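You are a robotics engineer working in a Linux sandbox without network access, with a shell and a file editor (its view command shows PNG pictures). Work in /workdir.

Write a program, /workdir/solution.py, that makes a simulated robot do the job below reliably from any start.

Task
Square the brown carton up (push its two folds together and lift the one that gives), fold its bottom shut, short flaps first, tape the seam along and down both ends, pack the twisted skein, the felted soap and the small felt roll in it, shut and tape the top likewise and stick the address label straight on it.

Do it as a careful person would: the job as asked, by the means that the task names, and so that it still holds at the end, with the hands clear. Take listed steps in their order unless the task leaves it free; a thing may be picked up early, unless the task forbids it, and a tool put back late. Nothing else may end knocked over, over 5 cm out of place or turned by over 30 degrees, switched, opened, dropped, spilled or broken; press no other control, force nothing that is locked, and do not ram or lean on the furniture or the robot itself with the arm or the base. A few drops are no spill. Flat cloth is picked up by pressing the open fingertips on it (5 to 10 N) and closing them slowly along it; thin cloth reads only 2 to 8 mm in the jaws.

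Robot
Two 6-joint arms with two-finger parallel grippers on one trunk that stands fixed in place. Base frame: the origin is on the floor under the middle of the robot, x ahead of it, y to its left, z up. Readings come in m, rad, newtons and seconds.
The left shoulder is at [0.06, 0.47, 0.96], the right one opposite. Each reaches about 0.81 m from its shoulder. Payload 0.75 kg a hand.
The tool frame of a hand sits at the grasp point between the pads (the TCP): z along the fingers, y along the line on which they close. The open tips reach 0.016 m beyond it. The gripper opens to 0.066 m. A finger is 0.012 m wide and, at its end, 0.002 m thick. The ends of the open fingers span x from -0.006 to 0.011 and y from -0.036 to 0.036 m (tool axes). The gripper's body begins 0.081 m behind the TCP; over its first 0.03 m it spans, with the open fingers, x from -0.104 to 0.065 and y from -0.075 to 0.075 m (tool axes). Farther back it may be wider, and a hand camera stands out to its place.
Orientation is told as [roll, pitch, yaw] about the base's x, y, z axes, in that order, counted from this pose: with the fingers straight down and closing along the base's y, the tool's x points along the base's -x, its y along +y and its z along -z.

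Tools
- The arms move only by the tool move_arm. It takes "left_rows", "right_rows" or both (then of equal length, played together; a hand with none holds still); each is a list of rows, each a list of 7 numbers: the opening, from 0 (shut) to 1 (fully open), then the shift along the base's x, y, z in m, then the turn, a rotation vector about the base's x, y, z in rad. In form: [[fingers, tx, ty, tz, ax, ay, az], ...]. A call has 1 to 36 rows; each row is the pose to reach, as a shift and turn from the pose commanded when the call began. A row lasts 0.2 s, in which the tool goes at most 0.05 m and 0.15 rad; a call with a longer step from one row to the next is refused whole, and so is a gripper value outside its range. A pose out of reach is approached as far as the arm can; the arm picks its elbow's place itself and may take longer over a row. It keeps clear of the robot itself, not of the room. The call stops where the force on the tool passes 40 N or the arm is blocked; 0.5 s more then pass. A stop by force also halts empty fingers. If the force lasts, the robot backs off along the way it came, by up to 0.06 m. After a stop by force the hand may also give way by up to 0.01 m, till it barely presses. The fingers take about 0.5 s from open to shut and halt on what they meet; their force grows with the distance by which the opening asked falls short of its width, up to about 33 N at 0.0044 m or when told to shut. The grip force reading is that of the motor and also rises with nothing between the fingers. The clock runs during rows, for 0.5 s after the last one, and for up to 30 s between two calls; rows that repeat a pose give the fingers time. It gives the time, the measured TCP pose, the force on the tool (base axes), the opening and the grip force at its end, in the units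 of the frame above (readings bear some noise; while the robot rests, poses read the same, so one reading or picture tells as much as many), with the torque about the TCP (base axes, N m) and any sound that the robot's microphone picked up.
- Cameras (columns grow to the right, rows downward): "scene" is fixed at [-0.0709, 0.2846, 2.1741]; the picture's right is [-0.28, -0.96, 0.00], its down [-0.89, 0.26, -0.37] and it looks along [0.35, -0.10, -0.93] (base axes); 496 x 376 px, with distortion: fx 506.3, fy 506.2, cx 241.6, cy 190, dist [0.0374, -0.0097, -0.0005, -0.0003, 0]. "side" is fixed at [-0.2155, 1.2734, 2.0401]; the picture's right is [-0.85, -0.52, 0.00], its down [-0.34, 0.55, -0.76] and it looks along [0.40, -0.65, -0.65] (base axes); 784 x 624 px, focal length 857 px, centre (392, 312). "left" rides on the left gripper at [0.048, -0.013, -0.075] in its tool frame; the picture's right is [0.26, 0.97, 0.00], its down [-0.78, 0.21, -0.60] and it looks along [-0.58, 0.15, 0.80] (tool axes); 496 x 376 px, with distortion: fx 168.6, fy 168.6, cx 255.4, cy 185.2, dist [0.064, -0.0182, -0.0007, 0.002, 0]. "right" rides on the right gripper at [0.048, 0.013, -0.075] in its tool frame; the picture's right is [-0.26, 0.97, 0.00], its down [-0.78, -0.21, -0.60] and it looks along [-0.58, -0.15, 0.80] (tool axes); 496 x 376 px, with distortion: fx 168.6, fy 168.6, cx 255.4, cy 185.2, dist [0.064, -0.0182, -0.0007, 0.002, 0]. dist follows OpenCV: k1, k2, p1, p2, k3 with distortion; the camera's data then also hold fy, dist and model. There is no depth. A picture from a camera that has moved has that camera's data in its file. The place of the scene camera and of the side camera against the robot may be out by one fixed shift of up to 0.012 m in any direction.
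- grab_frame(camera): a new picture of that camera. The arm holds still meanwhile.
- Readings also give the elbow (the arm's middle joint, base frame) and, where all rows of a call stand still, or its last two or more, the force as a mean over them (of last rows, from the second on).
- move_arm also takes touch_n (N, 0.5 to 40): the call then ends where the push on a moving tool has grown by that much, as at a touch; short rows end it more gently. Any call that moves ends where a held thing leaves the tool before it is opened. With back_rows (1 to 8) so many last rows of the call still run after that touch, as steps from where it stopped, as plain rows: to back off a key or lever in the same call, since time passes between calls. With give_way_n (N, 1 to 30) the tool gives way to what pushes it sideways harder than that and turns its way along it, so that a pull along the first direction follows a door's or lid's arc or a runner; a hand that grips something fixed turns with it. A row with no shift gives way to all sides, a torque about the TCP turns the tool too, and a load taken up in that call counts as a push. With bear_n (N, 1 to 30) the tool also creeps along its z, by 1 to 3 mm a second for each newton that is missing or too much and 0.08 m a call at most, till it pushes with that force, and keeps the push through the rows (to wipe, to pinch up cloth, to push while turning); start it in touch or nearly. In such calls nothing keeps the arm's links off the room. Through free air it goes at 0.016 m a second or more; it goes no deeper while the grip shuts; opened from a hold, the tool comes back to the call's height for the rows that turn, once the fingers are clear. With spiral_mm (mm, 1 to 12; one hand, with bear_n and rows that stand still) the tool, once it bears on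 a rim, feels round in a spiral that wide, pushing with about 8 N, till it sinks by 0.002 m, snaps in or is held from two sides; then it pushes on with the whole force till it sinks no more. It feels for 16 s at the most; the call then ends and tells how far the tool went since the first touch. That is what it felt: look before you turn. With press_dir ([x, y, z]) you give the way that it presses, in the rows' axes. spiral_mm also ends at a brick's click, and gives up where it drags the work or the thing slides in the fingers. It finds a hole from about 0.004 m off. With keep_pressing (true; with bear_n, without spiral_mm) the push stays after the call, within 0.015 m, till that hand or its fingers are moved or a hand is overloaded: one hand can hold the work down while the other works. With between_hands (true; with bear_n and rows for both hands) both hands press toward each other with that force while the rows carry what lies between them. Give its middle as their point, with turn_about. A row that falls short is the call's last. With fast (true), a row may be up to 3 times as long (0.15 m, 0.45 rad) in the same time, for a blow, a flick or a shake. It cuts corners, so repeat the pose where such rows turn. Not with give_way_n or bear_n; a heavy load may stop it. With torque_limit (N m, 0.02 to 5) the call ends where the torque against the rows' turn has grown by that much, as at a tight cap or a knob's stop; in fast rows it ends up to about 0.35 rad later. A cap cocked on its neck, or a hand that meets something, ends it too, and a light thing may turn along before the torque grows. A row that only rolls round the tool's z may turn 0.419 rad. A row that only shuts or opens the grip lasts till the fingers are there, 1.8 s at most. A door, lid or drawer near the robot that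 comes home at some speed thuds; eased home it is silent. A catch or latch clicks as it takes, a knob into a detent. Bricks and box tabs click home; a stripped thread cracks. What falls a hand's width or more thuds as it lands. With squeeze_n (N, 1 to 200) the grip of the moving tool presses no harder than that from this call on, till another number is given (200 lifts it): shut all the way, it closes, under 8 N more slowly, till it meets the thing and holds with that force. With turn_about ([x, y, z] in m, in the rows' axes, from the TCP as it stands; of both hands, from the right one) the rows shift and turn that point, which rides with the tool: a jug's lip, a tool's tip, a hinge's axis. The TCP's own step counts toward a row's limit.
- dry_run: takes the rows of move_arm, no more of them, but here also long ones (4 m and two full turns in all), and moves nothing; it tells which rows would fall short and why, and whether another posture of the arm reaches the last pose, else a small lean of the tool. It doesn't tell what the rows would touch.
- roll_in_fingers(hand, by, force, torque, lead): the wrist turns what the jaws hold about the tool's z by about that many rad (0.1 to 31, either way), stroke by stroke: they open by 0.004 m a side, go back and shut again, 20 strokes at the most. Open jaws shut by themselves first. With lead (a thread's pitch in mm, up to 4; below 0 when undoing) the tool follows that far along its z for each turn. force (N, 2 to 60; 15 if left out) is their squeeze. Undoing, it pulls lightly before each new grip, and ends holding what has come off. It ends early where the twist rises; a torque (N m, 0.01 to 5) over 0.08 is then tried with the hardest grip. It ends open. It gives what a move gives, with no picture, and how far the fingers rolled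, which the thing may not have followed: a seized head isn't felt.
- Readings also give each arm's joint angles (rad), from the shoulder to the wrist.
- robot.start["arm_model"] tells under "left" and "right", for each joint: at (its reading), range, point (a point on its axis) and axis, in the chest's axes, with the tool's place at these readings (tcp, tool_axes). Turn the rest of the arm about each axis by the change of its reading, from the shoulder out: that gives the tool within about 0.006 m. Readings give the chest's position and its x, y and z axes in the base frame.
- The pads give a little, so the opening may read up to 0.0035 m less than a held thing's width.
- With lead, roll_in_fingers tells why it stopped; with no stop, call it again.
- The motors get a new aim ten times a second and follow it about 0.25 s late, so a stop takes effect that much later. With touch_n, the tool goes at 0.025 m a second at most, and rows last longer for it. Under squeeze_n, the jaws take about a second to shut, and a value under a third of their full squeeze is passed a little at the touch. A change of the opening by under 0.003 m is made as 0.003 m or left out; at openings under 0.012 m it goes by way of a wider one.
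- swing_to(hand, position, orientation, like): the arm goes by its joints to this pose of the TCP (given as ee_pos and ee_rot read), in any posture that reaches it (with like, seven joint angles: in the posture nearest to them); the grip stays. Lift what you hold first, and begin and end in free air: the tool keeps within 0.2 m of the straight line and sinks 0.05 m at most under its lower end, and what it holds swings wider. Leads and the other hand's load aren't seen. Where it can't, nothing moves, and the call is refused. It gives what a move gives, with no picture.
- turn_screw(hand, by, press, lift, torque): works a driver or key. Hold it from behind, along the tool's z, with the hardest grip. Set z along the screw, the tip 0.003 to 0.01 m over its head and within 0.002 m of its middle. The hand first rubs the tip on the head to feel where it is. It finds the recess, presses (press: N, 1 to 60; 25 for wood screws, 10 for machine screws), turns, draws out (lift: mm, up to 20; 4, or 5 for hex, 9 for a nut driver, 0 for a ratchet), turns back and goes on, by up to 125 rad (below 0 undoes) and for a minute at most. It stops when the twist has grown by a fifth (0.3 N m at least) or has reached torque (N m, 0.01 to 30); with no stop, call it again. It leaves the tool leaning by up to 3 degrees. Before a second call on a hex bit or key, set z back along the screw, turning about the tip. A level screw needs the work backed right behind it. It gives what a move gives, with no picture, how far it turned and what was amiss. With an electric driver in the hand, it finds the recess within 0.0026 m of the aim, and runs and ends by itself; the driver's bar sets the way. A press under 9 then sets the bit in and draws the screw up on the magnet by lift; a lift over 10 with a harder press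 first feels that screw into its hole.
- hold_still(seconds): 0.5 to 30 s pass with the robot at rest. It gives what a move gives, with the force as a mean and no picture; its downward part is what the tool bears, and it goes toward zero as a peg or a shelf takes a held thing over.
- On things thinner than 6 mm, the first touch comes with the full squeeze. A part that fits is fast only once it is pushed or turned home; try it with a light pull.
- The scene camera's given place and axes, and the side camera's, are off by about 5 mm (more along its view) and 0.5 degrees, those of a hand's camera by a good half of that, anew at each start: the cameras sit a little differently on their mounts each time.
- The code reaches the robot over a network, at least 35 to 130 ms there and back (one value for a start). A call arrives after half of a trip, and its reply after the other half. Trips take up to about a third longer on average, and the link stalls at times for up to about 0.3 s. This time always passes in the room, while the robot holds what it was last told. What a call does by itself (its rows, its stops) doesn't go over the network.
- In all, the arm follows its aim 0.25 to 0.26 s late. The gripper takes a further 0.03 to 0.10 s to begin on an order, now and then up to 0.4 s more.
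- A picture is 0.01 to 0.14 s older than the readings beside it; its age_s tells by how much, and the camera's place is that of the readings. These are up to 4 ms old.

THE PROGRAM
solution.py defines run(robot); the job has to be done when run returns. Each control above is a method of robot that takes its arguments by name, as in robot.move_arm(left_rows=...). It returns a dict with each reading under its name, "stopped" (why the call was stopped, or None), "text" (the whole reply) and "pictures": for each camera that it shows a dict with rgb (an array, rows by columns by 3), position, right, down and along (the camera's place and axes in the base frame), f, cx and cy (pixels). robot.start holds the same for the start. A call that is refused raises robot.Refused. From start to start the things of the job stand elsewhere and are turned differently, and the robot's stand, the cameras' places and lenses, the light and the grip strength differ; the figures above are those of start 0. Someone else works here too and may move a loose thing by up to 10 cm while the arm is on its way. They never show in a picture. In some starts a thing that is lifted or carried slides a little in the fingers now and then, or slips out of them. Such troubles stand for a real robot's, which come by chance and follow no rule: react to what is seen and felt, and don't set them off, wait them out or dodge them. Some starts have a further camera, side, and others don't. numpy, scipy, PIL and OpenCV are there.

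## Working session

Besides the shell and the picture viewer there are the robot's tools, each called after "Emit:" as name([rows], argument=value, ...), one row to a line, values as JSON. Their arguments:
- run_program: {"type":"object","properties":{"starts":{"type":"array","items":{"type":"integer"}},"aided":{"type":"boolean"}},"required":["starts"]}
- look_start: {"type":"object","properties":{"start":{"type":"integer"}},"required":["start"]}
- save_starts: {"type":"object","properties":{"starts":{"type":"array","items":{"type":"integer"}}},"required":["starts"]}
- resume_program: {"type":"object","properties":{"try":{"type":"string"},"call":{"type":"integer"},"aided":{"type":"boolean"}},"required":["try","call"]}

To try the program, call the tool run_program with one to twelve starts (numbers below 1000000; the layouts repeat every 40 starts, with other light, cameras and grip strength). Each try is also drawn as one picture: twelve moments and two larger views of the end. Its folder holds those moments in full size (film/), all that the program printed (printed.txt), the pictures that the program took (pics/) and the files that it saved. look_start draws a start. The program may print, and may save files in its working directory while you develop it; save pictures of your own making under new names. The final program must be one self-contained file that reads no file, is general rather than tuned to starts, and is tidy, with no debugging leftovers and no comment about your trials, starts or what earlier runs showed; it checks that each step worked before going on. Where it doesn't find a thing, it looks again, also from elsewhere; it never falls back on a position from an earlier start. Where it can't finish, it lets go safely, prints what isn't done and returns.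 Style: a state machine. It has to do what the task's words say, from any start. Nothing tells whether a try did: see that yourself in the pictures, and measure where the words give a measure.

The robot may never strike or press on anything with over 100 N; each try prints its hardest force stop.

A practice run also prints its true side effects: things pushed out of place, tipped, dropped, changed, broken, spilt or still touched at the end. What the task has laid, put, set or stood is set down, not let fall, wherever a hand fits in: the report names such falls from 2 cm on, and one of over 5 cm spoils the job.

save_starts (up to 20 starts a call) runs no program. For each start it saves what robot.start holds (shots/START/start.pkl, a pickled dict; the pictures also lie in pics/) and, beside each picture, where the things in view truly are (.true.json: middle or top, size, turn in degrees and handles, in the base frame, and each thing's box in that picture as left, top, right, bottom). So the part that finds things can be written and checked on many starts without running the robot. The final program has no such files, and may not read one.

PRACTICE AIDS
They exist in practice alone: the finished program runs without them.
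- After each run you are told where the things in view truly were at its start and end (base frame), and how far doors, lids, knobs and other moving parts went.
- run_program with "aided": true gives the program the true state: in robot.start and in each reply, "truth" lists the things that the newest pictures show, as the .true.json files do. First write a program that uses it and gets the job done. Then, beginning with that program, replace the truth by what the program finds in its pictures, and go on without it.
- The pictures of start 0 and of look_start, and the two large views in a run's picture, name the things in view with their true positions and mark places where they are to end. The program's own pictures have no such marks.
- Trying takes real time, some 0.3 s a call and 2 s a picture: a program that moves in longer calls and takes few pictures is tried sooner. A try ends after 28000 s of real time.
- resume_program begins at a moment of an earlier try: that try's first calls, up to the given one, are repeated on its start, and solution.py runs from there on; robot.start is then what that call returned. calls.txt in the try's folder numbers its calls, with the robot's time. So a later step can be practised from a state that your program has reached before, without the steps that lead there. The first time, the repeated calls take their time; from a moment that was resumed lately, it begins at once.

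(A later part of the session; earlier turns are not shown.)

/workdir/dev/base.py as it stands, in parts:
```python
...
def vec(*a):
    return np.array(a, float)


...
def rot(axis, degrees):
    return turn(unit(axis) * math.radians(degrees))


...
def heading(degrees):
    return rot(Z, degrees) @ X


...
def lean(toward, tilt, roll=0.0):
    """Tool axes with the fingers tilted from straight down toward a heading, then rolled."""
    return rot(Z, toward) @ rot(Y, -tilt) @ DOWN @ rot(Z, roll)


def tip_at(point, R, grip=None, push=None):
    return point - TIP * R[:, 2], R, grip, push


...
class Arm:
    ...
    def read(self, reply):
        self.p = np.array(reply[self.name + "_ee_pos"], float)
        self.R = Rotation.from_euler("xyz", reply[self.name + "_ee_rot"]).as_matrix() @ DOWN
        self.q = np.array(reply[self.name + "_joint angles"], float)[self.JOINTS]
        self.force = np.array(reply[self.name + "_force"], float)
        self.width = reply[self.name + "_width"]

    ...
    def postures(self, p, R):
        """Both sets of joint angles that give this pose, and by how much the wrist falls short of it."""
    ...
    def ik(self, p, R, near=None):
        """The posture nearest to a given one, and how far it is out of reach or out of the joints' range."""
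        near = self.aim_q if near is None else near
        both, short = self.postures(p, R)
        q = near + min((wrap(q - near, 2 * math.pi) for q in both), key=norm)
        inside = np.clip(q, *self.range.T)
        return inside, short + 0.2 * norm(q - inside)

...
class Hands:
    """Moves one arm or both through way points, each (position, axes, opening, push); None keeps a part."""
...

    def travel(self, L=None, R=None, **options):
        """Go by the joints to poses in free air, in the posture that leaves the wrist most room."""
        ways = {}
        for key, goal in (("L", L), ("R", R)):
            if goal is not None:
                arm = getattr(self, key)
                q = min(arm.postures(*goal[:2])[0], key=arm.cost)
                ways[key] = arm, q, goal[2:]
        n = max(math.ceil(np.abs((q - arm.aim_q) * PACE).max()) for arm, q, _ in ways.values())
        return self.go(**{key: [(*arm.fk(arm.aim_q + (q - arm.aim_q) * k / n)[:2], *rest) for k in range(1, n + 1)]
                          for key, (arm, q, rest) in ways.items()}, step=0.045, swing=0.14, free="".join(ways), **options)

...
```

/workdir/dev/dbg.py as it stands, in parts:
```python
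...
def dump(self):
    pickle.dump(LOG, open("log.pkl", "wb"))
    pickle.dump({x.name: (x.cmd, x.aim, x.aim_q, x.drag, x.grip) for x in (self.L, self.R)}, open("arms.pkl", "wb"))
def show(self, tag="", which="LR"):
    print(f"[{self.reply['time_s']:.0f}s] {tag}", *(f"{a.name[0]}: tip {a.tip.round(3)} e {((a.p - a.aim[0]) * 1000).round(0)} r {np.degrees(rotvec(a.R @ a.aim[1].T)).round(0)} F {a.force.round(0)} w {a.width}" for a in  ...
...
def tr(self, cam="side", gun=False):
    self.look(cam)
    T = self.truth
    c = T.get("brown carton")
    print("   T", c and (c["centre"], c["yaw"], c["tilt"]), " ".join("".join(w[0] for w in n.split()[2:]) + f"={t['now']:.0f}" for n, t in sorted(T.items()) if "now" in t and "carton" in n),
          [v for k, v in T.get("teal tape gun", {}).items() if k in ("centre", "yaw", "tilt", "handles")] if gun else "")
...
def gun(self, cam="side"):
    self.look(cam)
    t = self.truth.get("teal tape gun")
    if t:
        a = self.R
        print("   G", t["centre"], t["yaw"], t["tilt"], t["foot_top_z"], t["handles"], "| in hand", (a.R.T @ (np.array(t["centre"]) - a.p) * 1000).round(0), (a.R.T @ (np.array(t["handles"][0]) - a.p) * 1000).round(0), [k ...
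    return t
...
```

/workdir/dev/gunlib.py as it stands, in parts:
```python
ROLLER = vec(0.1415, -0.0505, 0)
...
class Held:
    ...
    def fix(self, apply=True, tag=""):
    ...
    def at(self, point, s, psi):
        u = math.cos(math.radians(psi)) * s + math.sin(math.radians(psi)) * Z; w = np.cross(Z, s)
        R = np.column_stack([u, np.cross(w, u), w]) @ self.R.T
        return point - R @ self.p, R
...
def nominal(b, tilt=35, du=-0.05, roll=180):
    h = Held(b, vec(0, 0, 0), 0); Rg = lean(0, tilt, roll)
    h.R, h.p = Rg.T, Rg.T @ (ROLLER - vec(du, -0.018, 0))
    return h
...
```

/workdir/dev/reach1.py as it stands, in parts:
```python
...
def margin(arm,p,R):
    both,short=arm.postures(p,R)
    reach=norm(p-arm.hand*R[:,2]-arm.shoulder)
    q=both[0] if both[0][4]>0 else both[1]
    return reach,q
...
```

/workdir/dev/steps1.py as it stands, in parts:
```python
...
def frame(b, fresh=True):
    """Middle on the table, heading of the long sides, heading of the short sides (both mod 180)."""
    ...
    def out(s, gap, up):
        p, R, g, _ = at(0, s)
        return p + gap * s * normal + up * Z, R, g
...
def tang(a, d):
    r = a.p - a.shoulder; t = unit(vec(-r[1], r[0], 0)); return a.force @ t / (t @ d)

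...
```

View /workdir/tmp/a.png

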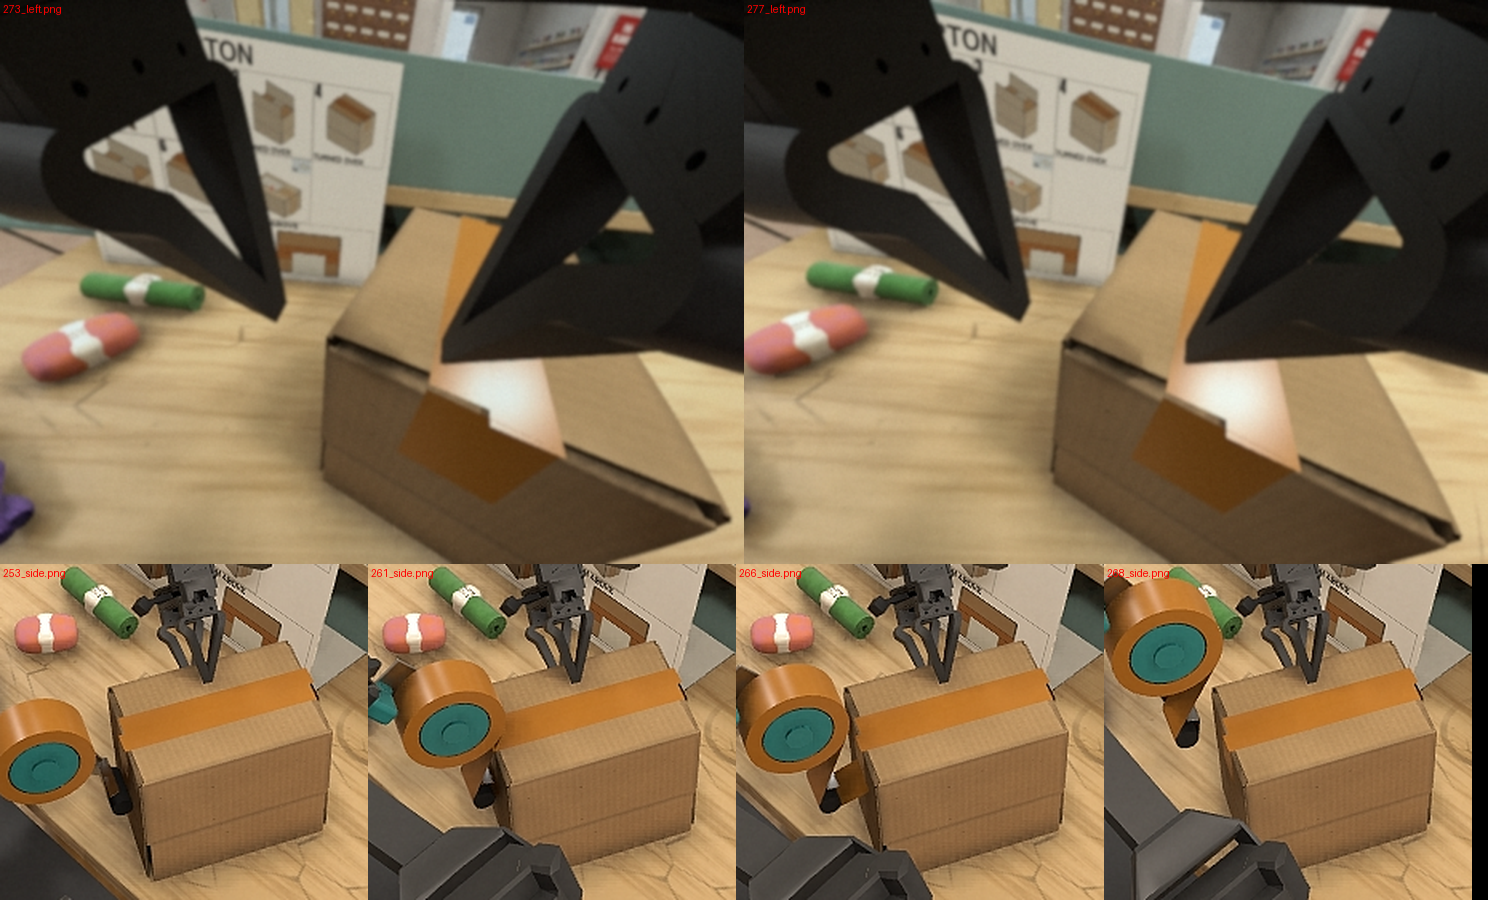

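```bash
cd /workdir/dev; cat >> gunlib.py <<'E'
def put_gun(b, h, g, yaw):
    G = rot(Z, yaw); R = G @ h.R.T; p = g + G @ ROLLER - R @ h.p
    b.travel(R=(p + 0.15 * Z, R, 0, 3.5 * Z)); b.joints(); h.fix(True, "over home")
    R = G @ h.R.T; p = g + G @ ROLLER - R @ h.p
    R = lean(yaw, 35, 180); p = g + G @ vec(-0.05, -0.018, 0) + (p - g - G @ vec(-0.05, -0.018, 0)) * vec(1, 1, 0)
    b.go(R=(p + 0.07 * Z, R), free="R"); b.go(R=(p + 0.004 * Z, R, None, 0 * Z), step=0.008); b.show("gun down", "R"); b.gun()
    b.go(R=[(None, None, 1)] * 3); b.go(R=(p + 0.12 * Z, R), free="R"); b.gun()
E
cat >> steps1.py <<'E'

def flip(b, c, ya, force=12.0, sense=1, beta0=35):
    """Squeeze the long walls and turn end over end; ya heads to the near end."""
    e = heading(ya + 90); yaw = ya + 90
    def hands(z, phi, gap, f):
        beta = np.clip(60 * math.cos(math.radians(phi)), -beta0, beta0); Q = rot(e, sense * phi); out = {}
        for key, s in (("L", 1), ("R", -1)):
            R = Q @ lean(yaw + 90 - 90 * s, 90 - beta, ROLL)
            out[key] = tip_at(c + z * Z - s * (0.072 + gap) * e, R, 1.0, s * f * e)
        return out
    def go(poses, **k):
        return b.go(L=[p["L"] for p in poses], R=[p["R"] for p in poses], **k)
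    z0 = 0.11
    b.travel(**hands(z0 + 0.08, 0, 0.05, 0)); b.joints()
    go([hands(z0, 0, 0.03, 0)], free="LR"); b.show("beside")
    go([hands(z0, 0, 0.005, 0), hands(z0, 0, 0.0, force)], step=0.01); b.show(f"squeezed {tang(b.L, e):.1f} {tang(b.R, e):.1f}"); b.tr()
    go([hands(z0 + 0.07, 0, 0.0, force)], step=0.015); b.show("lifted"); b.tr()
    for a in (0, 60, 120):
        go([hands(z0 + 0.07, phi, 0, force) for phi in range(a + 15, a + 61, 15)], step=0.02); b.show(f"{a + 60} {tang(b.L, e):.1f} {tang(b.R, e):.1f}"); b.tr(); b.joints()
    go([hands(0.175 - z0, 180, 0, force)], step=0.012); b.show("down"); b.tr()
    go([hands(0.175 - z0, 180, 0.0, 0), hands(0.175 - z0, 180, 0.04, 0)], step=0.01, free="LR"); b.tr()
    go([hands(0.2, 180, 0.07, 0)], free="LR")
E
cat > reach3.py <<'E'
exec(open('reach1.py').read().split("if __name__")[0])
for ya,c in ((155,vec(0.38,0.01,0.74)),(148,vec(0.365,0.0,0.74))):
  e=heading(ya+90); yaw=ya+90
  for ROLL in (0,180):
    for sense in (1,-1):
        print(ya,ROLL,sense)
        for key,s,arm in (("L",1,L),("R",-1,A)):
            o=[]
            for phi,z in ((0,.11),(45,.18),(90,.18),(135,.18),(180,.065)):
                beta=np.clip(60*math.cos(math.radians(phi)),-35,35)
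                R=rot(e,sense*phi)@lean(yaw+90-90*s,90-beta,ROLL)
                p=tip_at(c+z*Z-s*0.072*e,R)[0]
                r,q=margin(arm,p,R); o.append(f"{r:.2f} {q[3:].round(1)} cam{(p+R@vec(-0.12,0,-0.085))[2]-0.74:.2f}")
            print('  ',key,*o)
E
python3 reach3.py
```

```text
155 0 1
   L 0.49 [ 1.1  1.2 -2.1] cam0.27 0.40 [ 1.6  0.9 -3.1] cam0.29 0.49 [1.6 1.6 2.4] cam0.18 0.57 [1.1 1.8 2.1] cam0.15 0.49 [1.1 1.1 1. ] cam0.02
   R 0.33 [ 2.6  0.4 -2.7] cam0.27 0.32 [-2.3  0.6  1.7] cam0.29 0.30 [2.8 1.2 1.7] cam0.18 0.37 [1.7 0.9 1.7] cam0.15 0.33 [2.7 0.5 0.2] cam0.02
155 0 -1
   L 0.49 [ 1.1  1.2 -2.1] cam0.27 0.57 [ 1.1  1.8 -1.1] cam0.29 0.49 [ 1.6  1.6 -0.7] cam0.18 0.40 [1.6 0.9 0.1] cam0.15 0.49 [1.1 1.1 1. ] cam0.02
   R 0.33 [ 2.6  0.4 -2.7] cam0.27 0.37 [ 1.7  0.9 -1.4] cam0.29 0.30 [ 2.8  1.2 -1.5] cam0.18 0.32 [-2.3  0.6 -1.4] cam0.15 0.33 [2.7 0.5 0.2] cam0.02
155 180 1
   L 0.49 [1.1 1.2 1.1] cam0.07 0.40 [1.6 0.9 0.1] cam0.15 0.49 [ 1.6  1.6 -0.7] cam0.18 0.57 [ 1.1  1.8 -1.1] cam0.29 0.49 [ 1.1  1.1 -2.2] cam0.22
   R 0.33 [2.6 0.4 0.4] cam0.07 0.32 [-2.3  0.6 -1.4] cam0.15 0.30 [ 2.8  1.2 -1.5] cam0.18 0.37 [ 1.7  0.9 -1.4] cam0.29 0.33 [ 2.7  0.5 -2.9] cam0.22
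155 180 -1
   L 0.49 [1.1 1.2 1.1] cam0.07 0.57 [1.1 1.8 2.1] cam0.15 0.49 [1.6 1.6 2.4] cam0.18 0.40 [ 1.6  0.9 -3.1] cam0.29 0.49 [ 1.1  1.1 -2.2] cam0.22
   R 0.33 [2.6 0.4 0.4] cam0.07 0.37 [1.7 0.9 1.7] cam0.15 0.30 [2.8 1.2 1.7] cam0.18 0.32 [-2.3  0.6  1.7] cam0.29 0.33 [ 2.7  0.5 -2.9] cam0.22
148 0 1
   L 0.51 [ 1.   1.3 -2.1] cam0.27 0.42 [ 1.5  1.  -3. ] cam0.29 0.51 [1.5 1.7 2.5] cam0.18 0.60 [1.1 2.  2.2] cam0.15 0.51 [1.  1.2 1. ] cam0.02
   R 0.31 [ 3.1  0.4 -3.1] cam0.27 0.32 [-2.   0.7  1.6] cam0.29 0.28 [3.1 1.3 1.6] cam0.18 0.33 [1.9 0.7 1.6] cam0.15 0.31 [3.1 0.5 0. ] cam0.02
148 0 -1
   L 0.51 [ 1.   1.3 -2.1] cam0.27 0.60 [ 1.1  2.  -1. ] cam0.29 0.51 [ 1.5  1.7 -0.7] cam0.18 0.42 [1.5 1.  0.1] cam0.15 0.51 [1.  1.2 1. ] cam0.02
   R 0.31 [ 3.1  0.4 -3.1] cam0.27 0.33 [ 1.9  0.7 -1.5] cam0.29 0.28 [ 3.1  1.3 -1.6] cam0.18 0.32 [-2.   0.7 -1.6] cam0.15 0.31 [3.1 0.5 0. ] cam0.02
148 180 1
   L 0.51 [1.  1.3 1.1] cam0.07 0.42 [1.5 1.  0.1] cam0.15 0.51 [ 1.5  1.7 -0.7] cam0.18 0.60 [ 1.1  2.  -1. ] cam0.29 0.51 [ 1.   1.2 -2.1] cam0.22
   R 0.31 [3.1 0.4 0. ] cam0.07 0.32 [-2.   0.7 -1.6] cam0.15 0.28 [ 3.1  1.3 -1.6] cam0.18 0.33 [ 1.9  0.7 -1.5] cam0.29 0.31 [ 3.1  0.5 -3.1] cam0.22
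148 180 -1
   L 0.51 [1.  1.3 1.1] cam0.07 0.60 [1.1 2.  2.2] cam0.15 0.51 [1.5 1.7 2.5] cam0.18 0.42 [ 1.5  1.  -3. ] cam0.29 0.51 [ 1.   1.2 -2.1] cam0.22
   R 0.31 [3.1 0.4 0. ] cam0.07 0.33 [1.9 0.7 1.6] cam0.15 0.28 [3.1 1.3 1.6] cam0.18 0.32 [-2.   0.7  1.6] cam0.29 0.31 [ 3.1  0.5 -3.1] cam0.22
```

```bash
cd /workdir/dev; python3 - <<'E'
s=open('steps1.py').read()
s=s.replace("def flip(b, c, ya, force=12.0, sense=1, beta0=35):","def flip(b, c, ya, force=12.0, sense=-1, beta0=40):")
s=s.replace("90 - beta, ROLL)","90 - beta, 90 + 90 * s * sense)").replace("z0 = 0.11\n","z0 = 0.10\n")
s=s.replace("    b.travel(**hands(z0 + 0.08, 0, 0.05, 0)); b.joints()\n","    b.travel(**hands(z0 + 0.10, 0, 0.05, 0), like={'R': vec(0.8, 0, 2, -0.4, -0.4, -2.5)}); b.joints()\n")
open('steps1.py','w').write(s)
s=open('base.py').read()
s=s.replace('def travel(self, L=None, R=None, **options):','def travel(self, L=None, R=None, like=None, **options):')
s=s.replace("q = min(arm.postures(*goal[:2])[0], key=arm.cost)\n","q = min(arm.postures(*goal[:2])[0], key=arm.cost)\n                if like and key in like:\n                    q = arm.ik(*goal[:2], like[key])[0]\n")
open('base.py','w').write(s)
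E
cat > e31.py <<'E'
def run(robot):
    b = Hands(robot); b.L.grip = 1; b.R.grip = 0; b.R.push = 3.5 * Z
    c, ya, yb = frame(b)
    s = heading(ya); n = heading(ya + 90); top = c + 0.1745 * Z
    h = nominal(b, 52); h.fix()
    b.go(L=(b.L.p + 0.05 * Z,), step=0.01, free="L"); b.go(L=(b.L.p + 0.03 * Z - 0.06 * n,), free="L")
    b.travel(R=h.at(top + 0.13 * s + 0.15 * n + 0.0 * Z, s, -110)); b.joints()
    put_gun(b, h, vec(0.481, -0.309, 0.769), -6)
    c, ya, yb = frame(b); print(c, ya)
    flip(b, c, ya)
    b.dump()
E
cat base.py dbg.py gunlib.py steps1.py e31.py > ../solution.py
```

```text
(no output)
```

Emit:
resume_program(try="051_start2", call=222, aided=true)

```text
start 2: the program ran to its end; ended at 304 s after 31 calls; force stops 2, the hardest at 40 N; side effects: none; picture: runs/052_start2/film.png
truly, at the start (base frame, m): brown carton middle [0.379, 0.138, 0.742], turned -82.0 degrees; twisted skein middle [0.294, 0.369, 0.758], turned -112.0 degrees; brown carton inside top [0.335, 0.132, 0.813], turned -82.0 degrees; felted soap middle [0.41, 0.369, 0.756], turned 144.0 degrees; small felt roll middle [0.496, 0.365, 0.759], turned -94.0 degrees; address label middle [0.541, -0.487, 0.815], turned -92.0 degrees; brown carton back bottom flap middle [0.312, -0.013, 0.751], turned to 0.0 degrees (shut 90.0, open 0.0); brown carton back wall middle [0.398, -0.001, 0.751], turned to 178.0 degrees (shut 90.0, open 0.0); leaflet middle [0.634, 0.27, 0.887], turned -90.0 degrees; brown carton left wall middle [0.374, 0.172, 0.748], turned to 2.0 degrees (shut 90.0, open 0.0); brown carton left top flap middle [0.456, 0.184, 0.748], turned to 0.0 degrees (shut 90.0, open 0.0); brown carton front bottom flap middle [0.293, 0.126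, 0.742], turned to 0.0 degrees (shut 90.0, open 0.0); brown carton left bottom flap middle [0.292, 0.161, 0.748], turned to 0.0 degrees (shut 90.0, open 0.0); brown carton back top flap middle [0.483, 0.011, 0.751], turned to 0.0 degrees (shut 90.0, open 0.0); brown carton front top flap middle [0.464, 0.149, 0.742], turned to 0.0 degrees (shut 90.0, open 0.0); teal tape gun middle [0.481, -0.309, 0.769], turned -6.0 degrees
truly, at the end (base frame, m): brown carton middle [0.383, 0.122, 0.861], turned 145.0 degrees; twisted skein middle [0.294, 0.369, 0.758], turned -112.0 degrees; brown carton inside top [0.341, 0.064, 0.906], turned 145.0 degrees; felted soap middle [0.41, 0.369, 0.756], turned 144.0 degrees; small felt roll middle [0.496, 0.365, 0.759], turned -94.0 degrees; address label middle [0.541, -0.487, 0.815], turned -92.0 degrees; brown carton front bottom flap middle [0.362, 0.093, 0.912], turned to 90.4 degrees (shut 90.0, open 0.0); brown carton left bottom flap middle [0.398, 0.026, 0.906], turned to 93.0 degrees (shut 90.0, open 0.0); brown carton back wall middle [0.295, 0.009, 0.861], turned to 92.7 degrees (shut 90.0, open 0.0); brown carton back bottom flap middle [0.315, 0.038, 0.912], turned to 90.6 degrees (shut 90.0, open 0.0); brown carton left wall middle [0.426, 0.004, 0.861], turned to 87.3 degrees (shut 90.0, open 0.0); brown carton right bottom flap middle [0.279, 0.106, 0.9], turned to 104.1 degrees (shut 90.0, open 0.0); brown carton front top flap middle [0.383, 0.122, 0.775], turned to 0.9 degrees (shut 90.0, open 0.0); brown carton right wall middle [0.252, 0.127, 0.861], turned to 87.3 degrees (shut 90.0, open 0.0); brown carton back top flap middle [0.294, 0.008, 0.775], turned to -1.2 degrees (shut 90.0, open 0.0); brown carton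 left top flap middle [0.426, 0.004, 0.779], turned to -0.0 degrees (shut 90.0, open 0.0)
truly, parts that move: brown carton back bottom flap turns from 90 (shut) to 0 (open) degrees: 0 at the start, 0 to 90.7 on the way, 90.6 at the end; brown carton back wall turns from 90 (shut) to 0 (open) degrees: 178 at the start, 92.7 to 178 on the way, 92.7 at the end; brown carton left wall turns from 90 (shut) to 0 (open) degrees: 2 at the start, 2 to 87.3 on the way, 87.3 at the end; brown carton left top flap turns from 90 (shut) to 0 (open) degrees: 0 at the start, 0 to 0 on the way, -0 at the end; brown carton front bottom flap turns from 90 (shut) to 0 (open) degrees: 0 at the start, 0 to 90.4 on the way, 90.4 at the end; brown carton left bottom flap turns from 90 (shut) to 0 (open) degrees: 0 at the start, 0 to 93.9 on the way, 93 at the end; brown carton back top flap turns from 90 (shut) to 0 (open) degrees: 0 at the start, -3.1 to 1 on the way, -1.2 at the end; brown carton front top flap turns from 90 (shut) to 0 (open) degrees: 0 at the start, -0.6 to 2.1 on the way, 0.9 at the end
1] e [1. 0. 1.] r [ 0. -0.  0.] F [-3. -4.  3.] w 0.066
[286s] squeezed -13.9 22.0 l: tip [0.414 0.087 0.838] e [ 6.  8. -2.] r [0. 0. 2.] F [-1. 19.  2.] w 0.066 r: tip [ 0.352 -0.058  0.836] e [ 2. -5. -4.] r [-0.  2. -2.] F [ -9. -21.   4.] w 0.066
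   T ([0.414, 0.085, 0.861], 158.0, 90) bbf=91 btf=0 bw=93 fbf=90 ftf=0 lbf=94 lw=87 rbf=104 rtf=0 rw=87 
[288s] lifted l: tip [0.413 0.087 0.902] e [ 5.  9. -7.] r [1. 1. 1.] F [ 6. 12. -4.] w 0.066 r: tip [ 0.353 -0.056  0.907] e [ 4. -2. -3.] r [ 0.  2. -2.] F [ -4. -12.  -2.] w 0.066
   T ([0.415, 0.084, 0.861], 158.0, 89) bbf=91 btf=0 bw=93 fbf=90 ftf=0 lbf=94 lw=87 rbf=104 rtf=0 rw=87 
[291s] 60 -17.3 29.0 l: tip [0.422 0.079 0.935] e [13.  1. 25.] r [-5. -4.  2.] F [18.  4. 17.] w 0.0648 r: tip [ 0.368 -0.053  0.942] e [18. -0. 31.] r [ 4. -4. -2.] F [ -1. -12.  23.] w 0.0636
   T ([0.415, 0.087, 0.861], 154.0, 90) bbf=91 btf=-1 bw=93 fbf=90 ftf=2 lbf=94 lw=87 rbf=104 rtf=0 rw=87 
   q [ 0.45  1.    0.86  1.22  1.85 -0.96] [ 0.59  0.41  2.02 -1.23 -1.05 -1.43]
[295s] 120 -17.8 4.7 l: tip [0.418 0.086 0.908] e [ 9.  8. -2.] r [ 0. -2.  1.] F [15.  9. -4.] w 0.0657 r: tip [ 0.342 -0.046  0.915] e [-8.  7.  4.] r [-0. -1.  1.] F [ -7. -12.  -2.] w 0.0657
   T ([0.392, 0.096, 0.861], 145.0, 90) bbf=91 btf=0 bw=93 fbf=90 ftf=-0 lbf=93 lw=87 rbf=104 rtf=0 rw=87 
   q [ 0.47  0.5   1.96  1.83  1.03 -0.46] [ 1.17  0.34  2.25  0.61 -0.86 -1.43]
[298s] 180 -12.8 -24.0 l: tip [0.414 0.084 0.909] e [ 4.  6. -1.] r [ -4. -11.  -1.] F [ 2. 16.  1.] w 0.0656 r: tip [ 0.334 -0.044  0.907] e [-17.  10.  -3.] r [ -7. -14.   4.] F [-10.  -9.  -4.] w 0.066
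   T ([0.376, 0.099, 0.875], 145.0, 94) bbf=91 btf=1 bw=93 fbf=90 ftf=-0 lbf=93 rbf=104 rtf=0 rw=87 
   q [0.52 0.5  1.59 1.01 1.06 1.03] [ 1.    0.19  2.1   0.48 -0.04 -0.83]
  STOP stopped in row 7 (right hand): the force on the tool passed its limit at 40 N (the readings are from after the stop); the commanded pose is now the measured one
[300s] down l: tip [0.426 0.1   0.839] e [0. 0. 0.] r [0. 0. 0.] F [-2.  0. -3.] w 0.066 r: tip [ 0.342 -0.027  0.902] e [0. 0. 0.] r [0. 0. 0.] F [-0. -1.  1.] w 0.066
   T ([0.38, 0.116, 0.861], 144.0, 90) bbf=91 btf=-1 bw=93 fbf=90 ftf=0 lbf=93 rbf=104 rtf=0 rw=87 
  STOP stopped in row 8 (right hand): the force on the tool passed its limit at 40 N (the readings are from after the stop); the commanded pose is now the measured one
   T ([0.384, 0.123, 0.861], 145.0, 90) bbf=91 btf=-3 bw=93 fbf=90 ftf=2 lbf=93 rbf=104 rtf=0 rw=87
```

```bash
cd /workdir; ls dev; wc -l dev/*.py | tail -50; cat dev/base.py
```

```text
base.py
cam.py
dbg.py
e1.py
e10.py
e11.py
e12.py
e13.py
e14.py
e15.py
e16.py
e17.py
e18.py
e19.py
e2.py
e20.py
e21.py
e22.py
e23.py
e24.py
e25.py
e26.py
e27.py
e28.py
e29.py
e3.py
e30.py
e31.py
e4.py
e5.py
e6.py
e7.py
e8.py
e9.py
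fitkp.py
fitkp2.py
gunlib.py
lay.py
mont.py
plog.py
reach1.py
reach2.py
reach3.py
steps1.py
  271 dev/base.py
   37 dev/cam.py
   56 dev/dbg.py
   22 dev/e1.py
   15 dev/e10.py
    8 dev/e11.py
    6 dev/e12.py
   20 dev/e13.py
   15 dev/e14.py
   10 dev/e15.py
   23 dev/e16.py
   11 dev/e17.py
   12 dev/e18.py
   12 dev/e19.py
   26 dev/e2.py
   21 dev/e20.py
   19 dev/e21.py
   17 dev/e22.py
   14 dev/e23.py
   20 dev/e24.py
   19 dev/e25.py
   16 dev/e26.py
   16 dev/e27.py
   17 dev/e28.py
   32 dev/e29.py
   39 dev/e3.py
   20 dev/e30.py
   11 dev/e31.py
   11 dev/e4.py
   18 dev/e5.py
   20 dev/e6.py
   30 dev/e7.py
   18 dev/e8.py
   15 dev/e9.py
   25 dev/fitkp.py
   18 dev/fitkp2.py
   54 dev/gunlib.py
   28 dev/lay.py
   19 dev/mont.py
   12 dev/plog.py
   24 dev/reach1.py
   16 dev/reach2.py
   14 dev/reach3.py
  219 dev/steps1.py
 1346 total
import math
import re

import cv2
import numpy as np
from scipy import ndimage
from scipy.optimize import least_squares
from scipy.spatial.transform import Rotation

X, Y, Z = np.eye(3)
DOWN = np.diag([-1.0, 1.0, -1.0])
TIP = 0.016
PACE = np.array([16, 16, 14, 9, 10, 9])


# ---------------------------------------------------------------- geometry

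def vec(*a):
    return np.array(a, float)


def norm(v):
    return float(np.linalg.norm(v))


def unit(v):
    return np.asarray(v, float) / norm(v)


def turn(rv):
    return cv2.Rodrigues(np.asarray(rv, float))[0]


def rot(axis, degrees):
    return turn(unit(axis) * math.radians(degrees))


def rotvec(R):
    return Rotation.from_matrix(R).as_rotvec()


def heading(degrees):
    return rot(Z, degrees) @ X


def azimuth(v):
    return math.degrees(math.atan2(v[1], v[0]))


def wrap(degrees, period=360.0):
    return (degrees + period / 2) % period - period / 2


def tool(z, x=None, y=None):
    """Tool axes with the fingers along z and x, or else y, as near as can be to the one given."""
    z = unit(z)
    if x is None:
        x = np.cross(y, z)
    x = unit(x - z * np.dot(x, z))
    return np.column_stack([x, np.cross(z, x), z])


def lean(toward, tilt, roll=0.0):
    """Tool axes with the fingers tilted from straight down toward a heading, then rolled."""
    return rot(Z, toward) @ rot(Y, -tilt) @ DOWN @ rot(Z, roll)


def tip_at(point, R, grip=None, push=None):
    return point - TIP * R[:, 2], R, grip, push


# ---------------------------------------------------------------- arms

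class Arm:
    """Kinematics, readings and the running command of one arm."""

    JOINTS = [0, 1, 3, 4, 5, 6]
    FRICTION = vec(0.0018, 0.0104, 0.0068, 0.0039, 0.0031, 0.0031)
    SAG = vec(0.0, 0.0375, 0.0174, 0.006, 0.051, 0.0)
    GIVE = 1 / vec(70, 250, 230, 80, 150, 80)

    def __init__(self, name, start):
        self.name = name
        model, chest = start["arm_model"][name], np.array(start["chest position"])
        self.q0 = np.array(model["at"])[self.JOINTS]
        self.range = np.array(model["range"])[self.JOINTS]
        self.points = np.array(model["point"])[self.JOINTS] + chest
        self.axes = np.array([unit(model["axis"][k]) for k in self.JOINTS])
        self.p0 = np.array(model["tcp"]) + chest
        self.R0 = Rotation.from_matrix(np.array(model["tool_axes"]).T).as_matrix()
        tcp, _, points, axes = self.fk(np.zeros(6))
        self.shoulder, self.upper = points[1], points[2] - points[1]
        self.fore, self.hand = norm(points[4] - points[2]), norm(tcp - points[4])
        self.signs = np.sign(axes.sum(axis=1))
        self.read(start)
        self.grip, self.drag, self.push, self.missed = 1.0, np.zeros(6), np.zeros(3), 0.0
        self.adopt()
        self.cmd = self.command(self.p, self.R, self.q, self.drag)

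    def read(self, reply):
        self.p = np.array(reply[self.name + "_ee_pos"], float)
        self.R = Rotation.from_euler("xyz", reply[self.name + "_ee_rot"]).as_matrix() @ DOWN
        self.q = np.array(reply[self.name + "_joint angles"], float)[self.JOINTS]
        self.force = np.array(reply[self.name + "_force"], float)
        self.width = reply[self.name + "_width"]

    def adopt(self):
        """Take the measured pose as the aim."""
        self.aim, self.aim_q = (self.p.copy(), self.R.copy()), self.q.copy()

    @property
    def tip(self):
        return self.p + TIP * self.R[:, 2]

    def fk(self, q):
        R, t, points, axes = np.eye(3), np.zeros(3), np.empty((6, 3)), np.empty((6, 3))
        for k in range(6):
            points[k], axes[k] = R @ self.points[k] + t, R @ self.axes[k]
            R = R @ turn(self.axes[k] * (q[k] - self.q0[k]))
            t = points[k] - R @ self.points[k]
        return R @ self.p0 + t, R @ self.R0, points, axes

    def postures(self, p, R):
        """Both sets of joint angles that give this pose, and by how much the wrist falls short of it."""
        reach = p - self.hand * R[:, 2] - self.shoulder
        upper, fore, span = norm(self.upper), self.fore, norm(reach)
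        short = max(0.0, span - 0.993 * (upper + fore))
        span -= short
        bend = math.acos(np.clip((span ** 2 - upper ** 2 - fore ** 2) / (2 * upper * fore), -1, 1))
        slope = math.acos(reach[2] / norm(reach)) - math.atan2(fore * math.sin(bend), upper + fore * math.cos(bend))
        waist, crank = math.atan2(reach[1], reach[0]), math.atan2(self.upper[0], self.upper[2])
        M = turn(-Y * (slope + bend)) @ turn(-Z * waist) @ R
        roll, pitch, spin = math.atan2(M[1, 2], M[0, 2]), math.acos(np.clip(M[2, 2], -1, 1)), math.atan2(M[2, 1], -M[2, 0])
        both = [vec(waist, slope - crank, bend + crank, roll + k * math.pi, pitch * (1 - 2 * k), spin + k * math.pi) for k in (0, 1)]
        return [wrap(q * self.signs, 2 * math.pi) for q in both], short

    def ik(self, p, R, near=None):
        """The posture nearest to a given one, and how far it is out of reach or out of the joints' range."""
        near = self.aim_q if near is None else near
        both, short = self.postures(p, R)
        q = near + min((wrap(q - near, 2 * math.pi) for q in both), key=norm)
        inside = np.clip(q, *self.range.T)
        return inside, short + 0.2 * norm(q - inside)

    def cost(self, q):
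        beyond = np.maximum(0.0, np.maximum(self.range[:, 0] + 0.5 - q, q - self.range[:, 1] + 0.5))
        return norm(q - self.aim_q) + 10 * beyond[3:].sum() + 2 * (q[4] < 0)

    def command(self, p, R, q, drag):
        """The pose to ask for, so that the soft joints come to rest at p, R."""
        at, axes_now, points, axes = self.fk(q)
        lever = np.cross(axes, at - 0.1 * axes_now[:, 2] - points) @ Z
        dq = drag + self.SAG * lever + self.GIVE * (np.cross(axes, at - points) @ self.push)
        there, axes_there = self.fk(q + dq)[:2]
        return p + there - at, axes_there @ axes_now.T @ R

    def row(self, p, R, gain=5.0):
        """Advance the aim to p, R and give the pose to ask for."""
        q, miss = self.ik(p, R)
        if miss > 0.002:
            self.missed = max(self.missed, miss)
            p, R = self.fk(q)[:2]
        self.drag = np.clip(self.drag + gain * (q - self.aim_q), -self.FRICTION, self.FRICTION)
        self.aim, self.aim_q = (p, R), q
        return self.command(p, R, q, self.drag)

    def learn(self, gain):
        """In free air, what the tool misses its aim by is put down to the command."""
        (p, R), (cp, cR) = self.aim, self.cmd
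        self.cmd = cp + gain * (self.p - p), turn(gain * rotvec(self.R @ R.T)) @ cR


class Hands:
    """Moves one arm or both through way points, each (position, axes, opening, push); None keeps a part."""

    def __init__(self, robot):
        self.robot = robot
        self.L, self.R = Arm("left", robot.start), Arm("right", robot.start)

    @staticmethod
    def ways(arms, step, swing):
        now = {arm: (*arm.aim, arm.grip, arm.push) for arm in arms}
        rows = {arm: [] for arm in arms}
        for i in range(max(map(len, arms.values()))):
            goal = {}
            for arm, way in arms.items():
                given = (*way[min(i, len(way) - 1)], None, None, None)
                goal[arm] = tuple(old if new is None else new for old, new in zip(now[arm], given))
            turns = {arm: rotvec(goal[arm][1] @ now[arm][1].T) for arm in arms}
            n = max(max(norm(goal[arm][0] - now[arm][0]) / step, norm(turns[arm]) / swing,
                        norm(goal[arm][3] - now[arm][3]) / 2.5) for arm in arms)
            n = max(1, math.ceil(n - 1e-6))
            for arm in arms:
                (p, R, _, push), (target, _, grip, pushed) = now[arm], goal[arm]
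                rows[arm] += [(p + (target - p) * k, turn(turns[arm] * k) @ R, grip, push + (pushed - push) * k)
                              for k in np.arange(1, n + 1) / n]
            now = goal
        return rows

    def go(self, L=None, R=None, step=0.03, swing=0.11, free="", gain=5.0, **options):
        """Returns True if the motion was stopped early. free names the hands that end in free air."""
        arms = {arm: [way] if isinstance(way, tuple) else list(way)
                for arm, way in ((self.L, L), (self.R, R)) if way is not None}
        rows = self.ways(arms, step, swing)
        for first in range(0, len(next(iter(rows.values()))), 36):
            asked, lists = {}, {}
            for arm in arms:
                asked[arm], lists[arm.name + "_rows"] = [arm.cmd], []
                for p, axes, grip, arm.push in rows[arm][first:first + 36]:
                    (cp, cR), (lp, lR) = arm.row(p, axes, gain), asked[arm][-1]
                    shift, rv = cp - lp, rotvec(cR @ lR.T)
                    cp = lp + shift / max(1.0, norm(shift) / 0.049)
                    cR = turn(rv / max(1.0, norm(rv) / 0.147)) @ lR
                    asked[arm].append((cp, cR))
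                    lists[arm.name + "_rows"].append([float(v) for v in (grip, *(cp - arm.cmd[0]), *rotvec(cR @ arm.cmd[1].T))])
                    arm.grip = grip
            reply = self.robot.move_arm(**lists, **options)
            self.L.read(reply)
            self.R.read(reply)
            self.reply = reply
            for arm in arms:
                arm.cmd = asked[arm][-1]
            if reply["stopped"]:
                self.after_stop(asked, reply["stopped"])
                return True
        for arm in arms:
            if arm.name[0].upper() in free:
                arm.learn(0.5)
        return False

    @staticmethod
    def after_stop(asked, why):
        """A stop leaves the command at the measured pose, or on the row's line as far along as the tool got."""
        found = re.search(r"row (\d+)", why)
        for arm, poses in asked.items():
            k = min(int(found.group(1)), len(poses) - 1) if found else len(poses) - 1
            (p0, _), (p1, R1) = poses[k - 1], poses[k]
            along = unit(p1 - p0) if norm(p1 - p0) > 1e-5 else np.zeros(3)
            arm.cmd = p0 + along * np.clip(np.dot(arm.p - p0, along), 0.0, norm(p1 - p0)), R1
            if "measured one" in why:
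                arm.cmd = arm.p.copy(), arm.R.copy()
            arm.push = np.zeros(3)
            arm.adopt()

    def travel(self, L=None, R=None, like=None, **options):
        """Go by the joints to poses in free air, in the posture that leaves the wrist most room."""
        ways = {}
        for key, goal in (("L", L), ("R", R)):
            if goal is not None:
                arm = getattr(self, key)
                q = min(arm.postures(*goal[:2])[0], key=arm.cost)
                if like and key in like:
                    q = arm.ik(*goal[:2], like[key])[0]
                ways[key] = arm, q, goal[2:]
        n = max(math.ceil(np.abs((q - arm.aim_q) * PACE).max()) for arm, q, _ in ways.values())
        return self.go(**{key: [(*arm.fk(arm.aim_q + (q - arm.aim_q) * k / n)[:2], *rest) for k in range(1, n + 1)]
                          for key, (arm, q, rest) in ways.items()}, step=0.045, swing=0.14, free="".join(ways), **options)

    def settle(self, which, within=0.0015, tries=3):
        """Correct the named hands, which are in free air, till they rest at their aims."""
        for _ in range(tries):
            ways = {}
            for key in which:
                arm = getattr(self, key)
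                if norm(arm.p - arm.aim[0]) + 0.05 * norm(rotvec(arm.R @ arm.aim[1].T)) > within:
                    arm.learn(0.9)
                    arm.aim_q = arm.ik(arm.p, arm.R)[0]
                    ways[key] = arm.aim
            if not ways:
                return
            self.go(**ways, gain=12.0)
```

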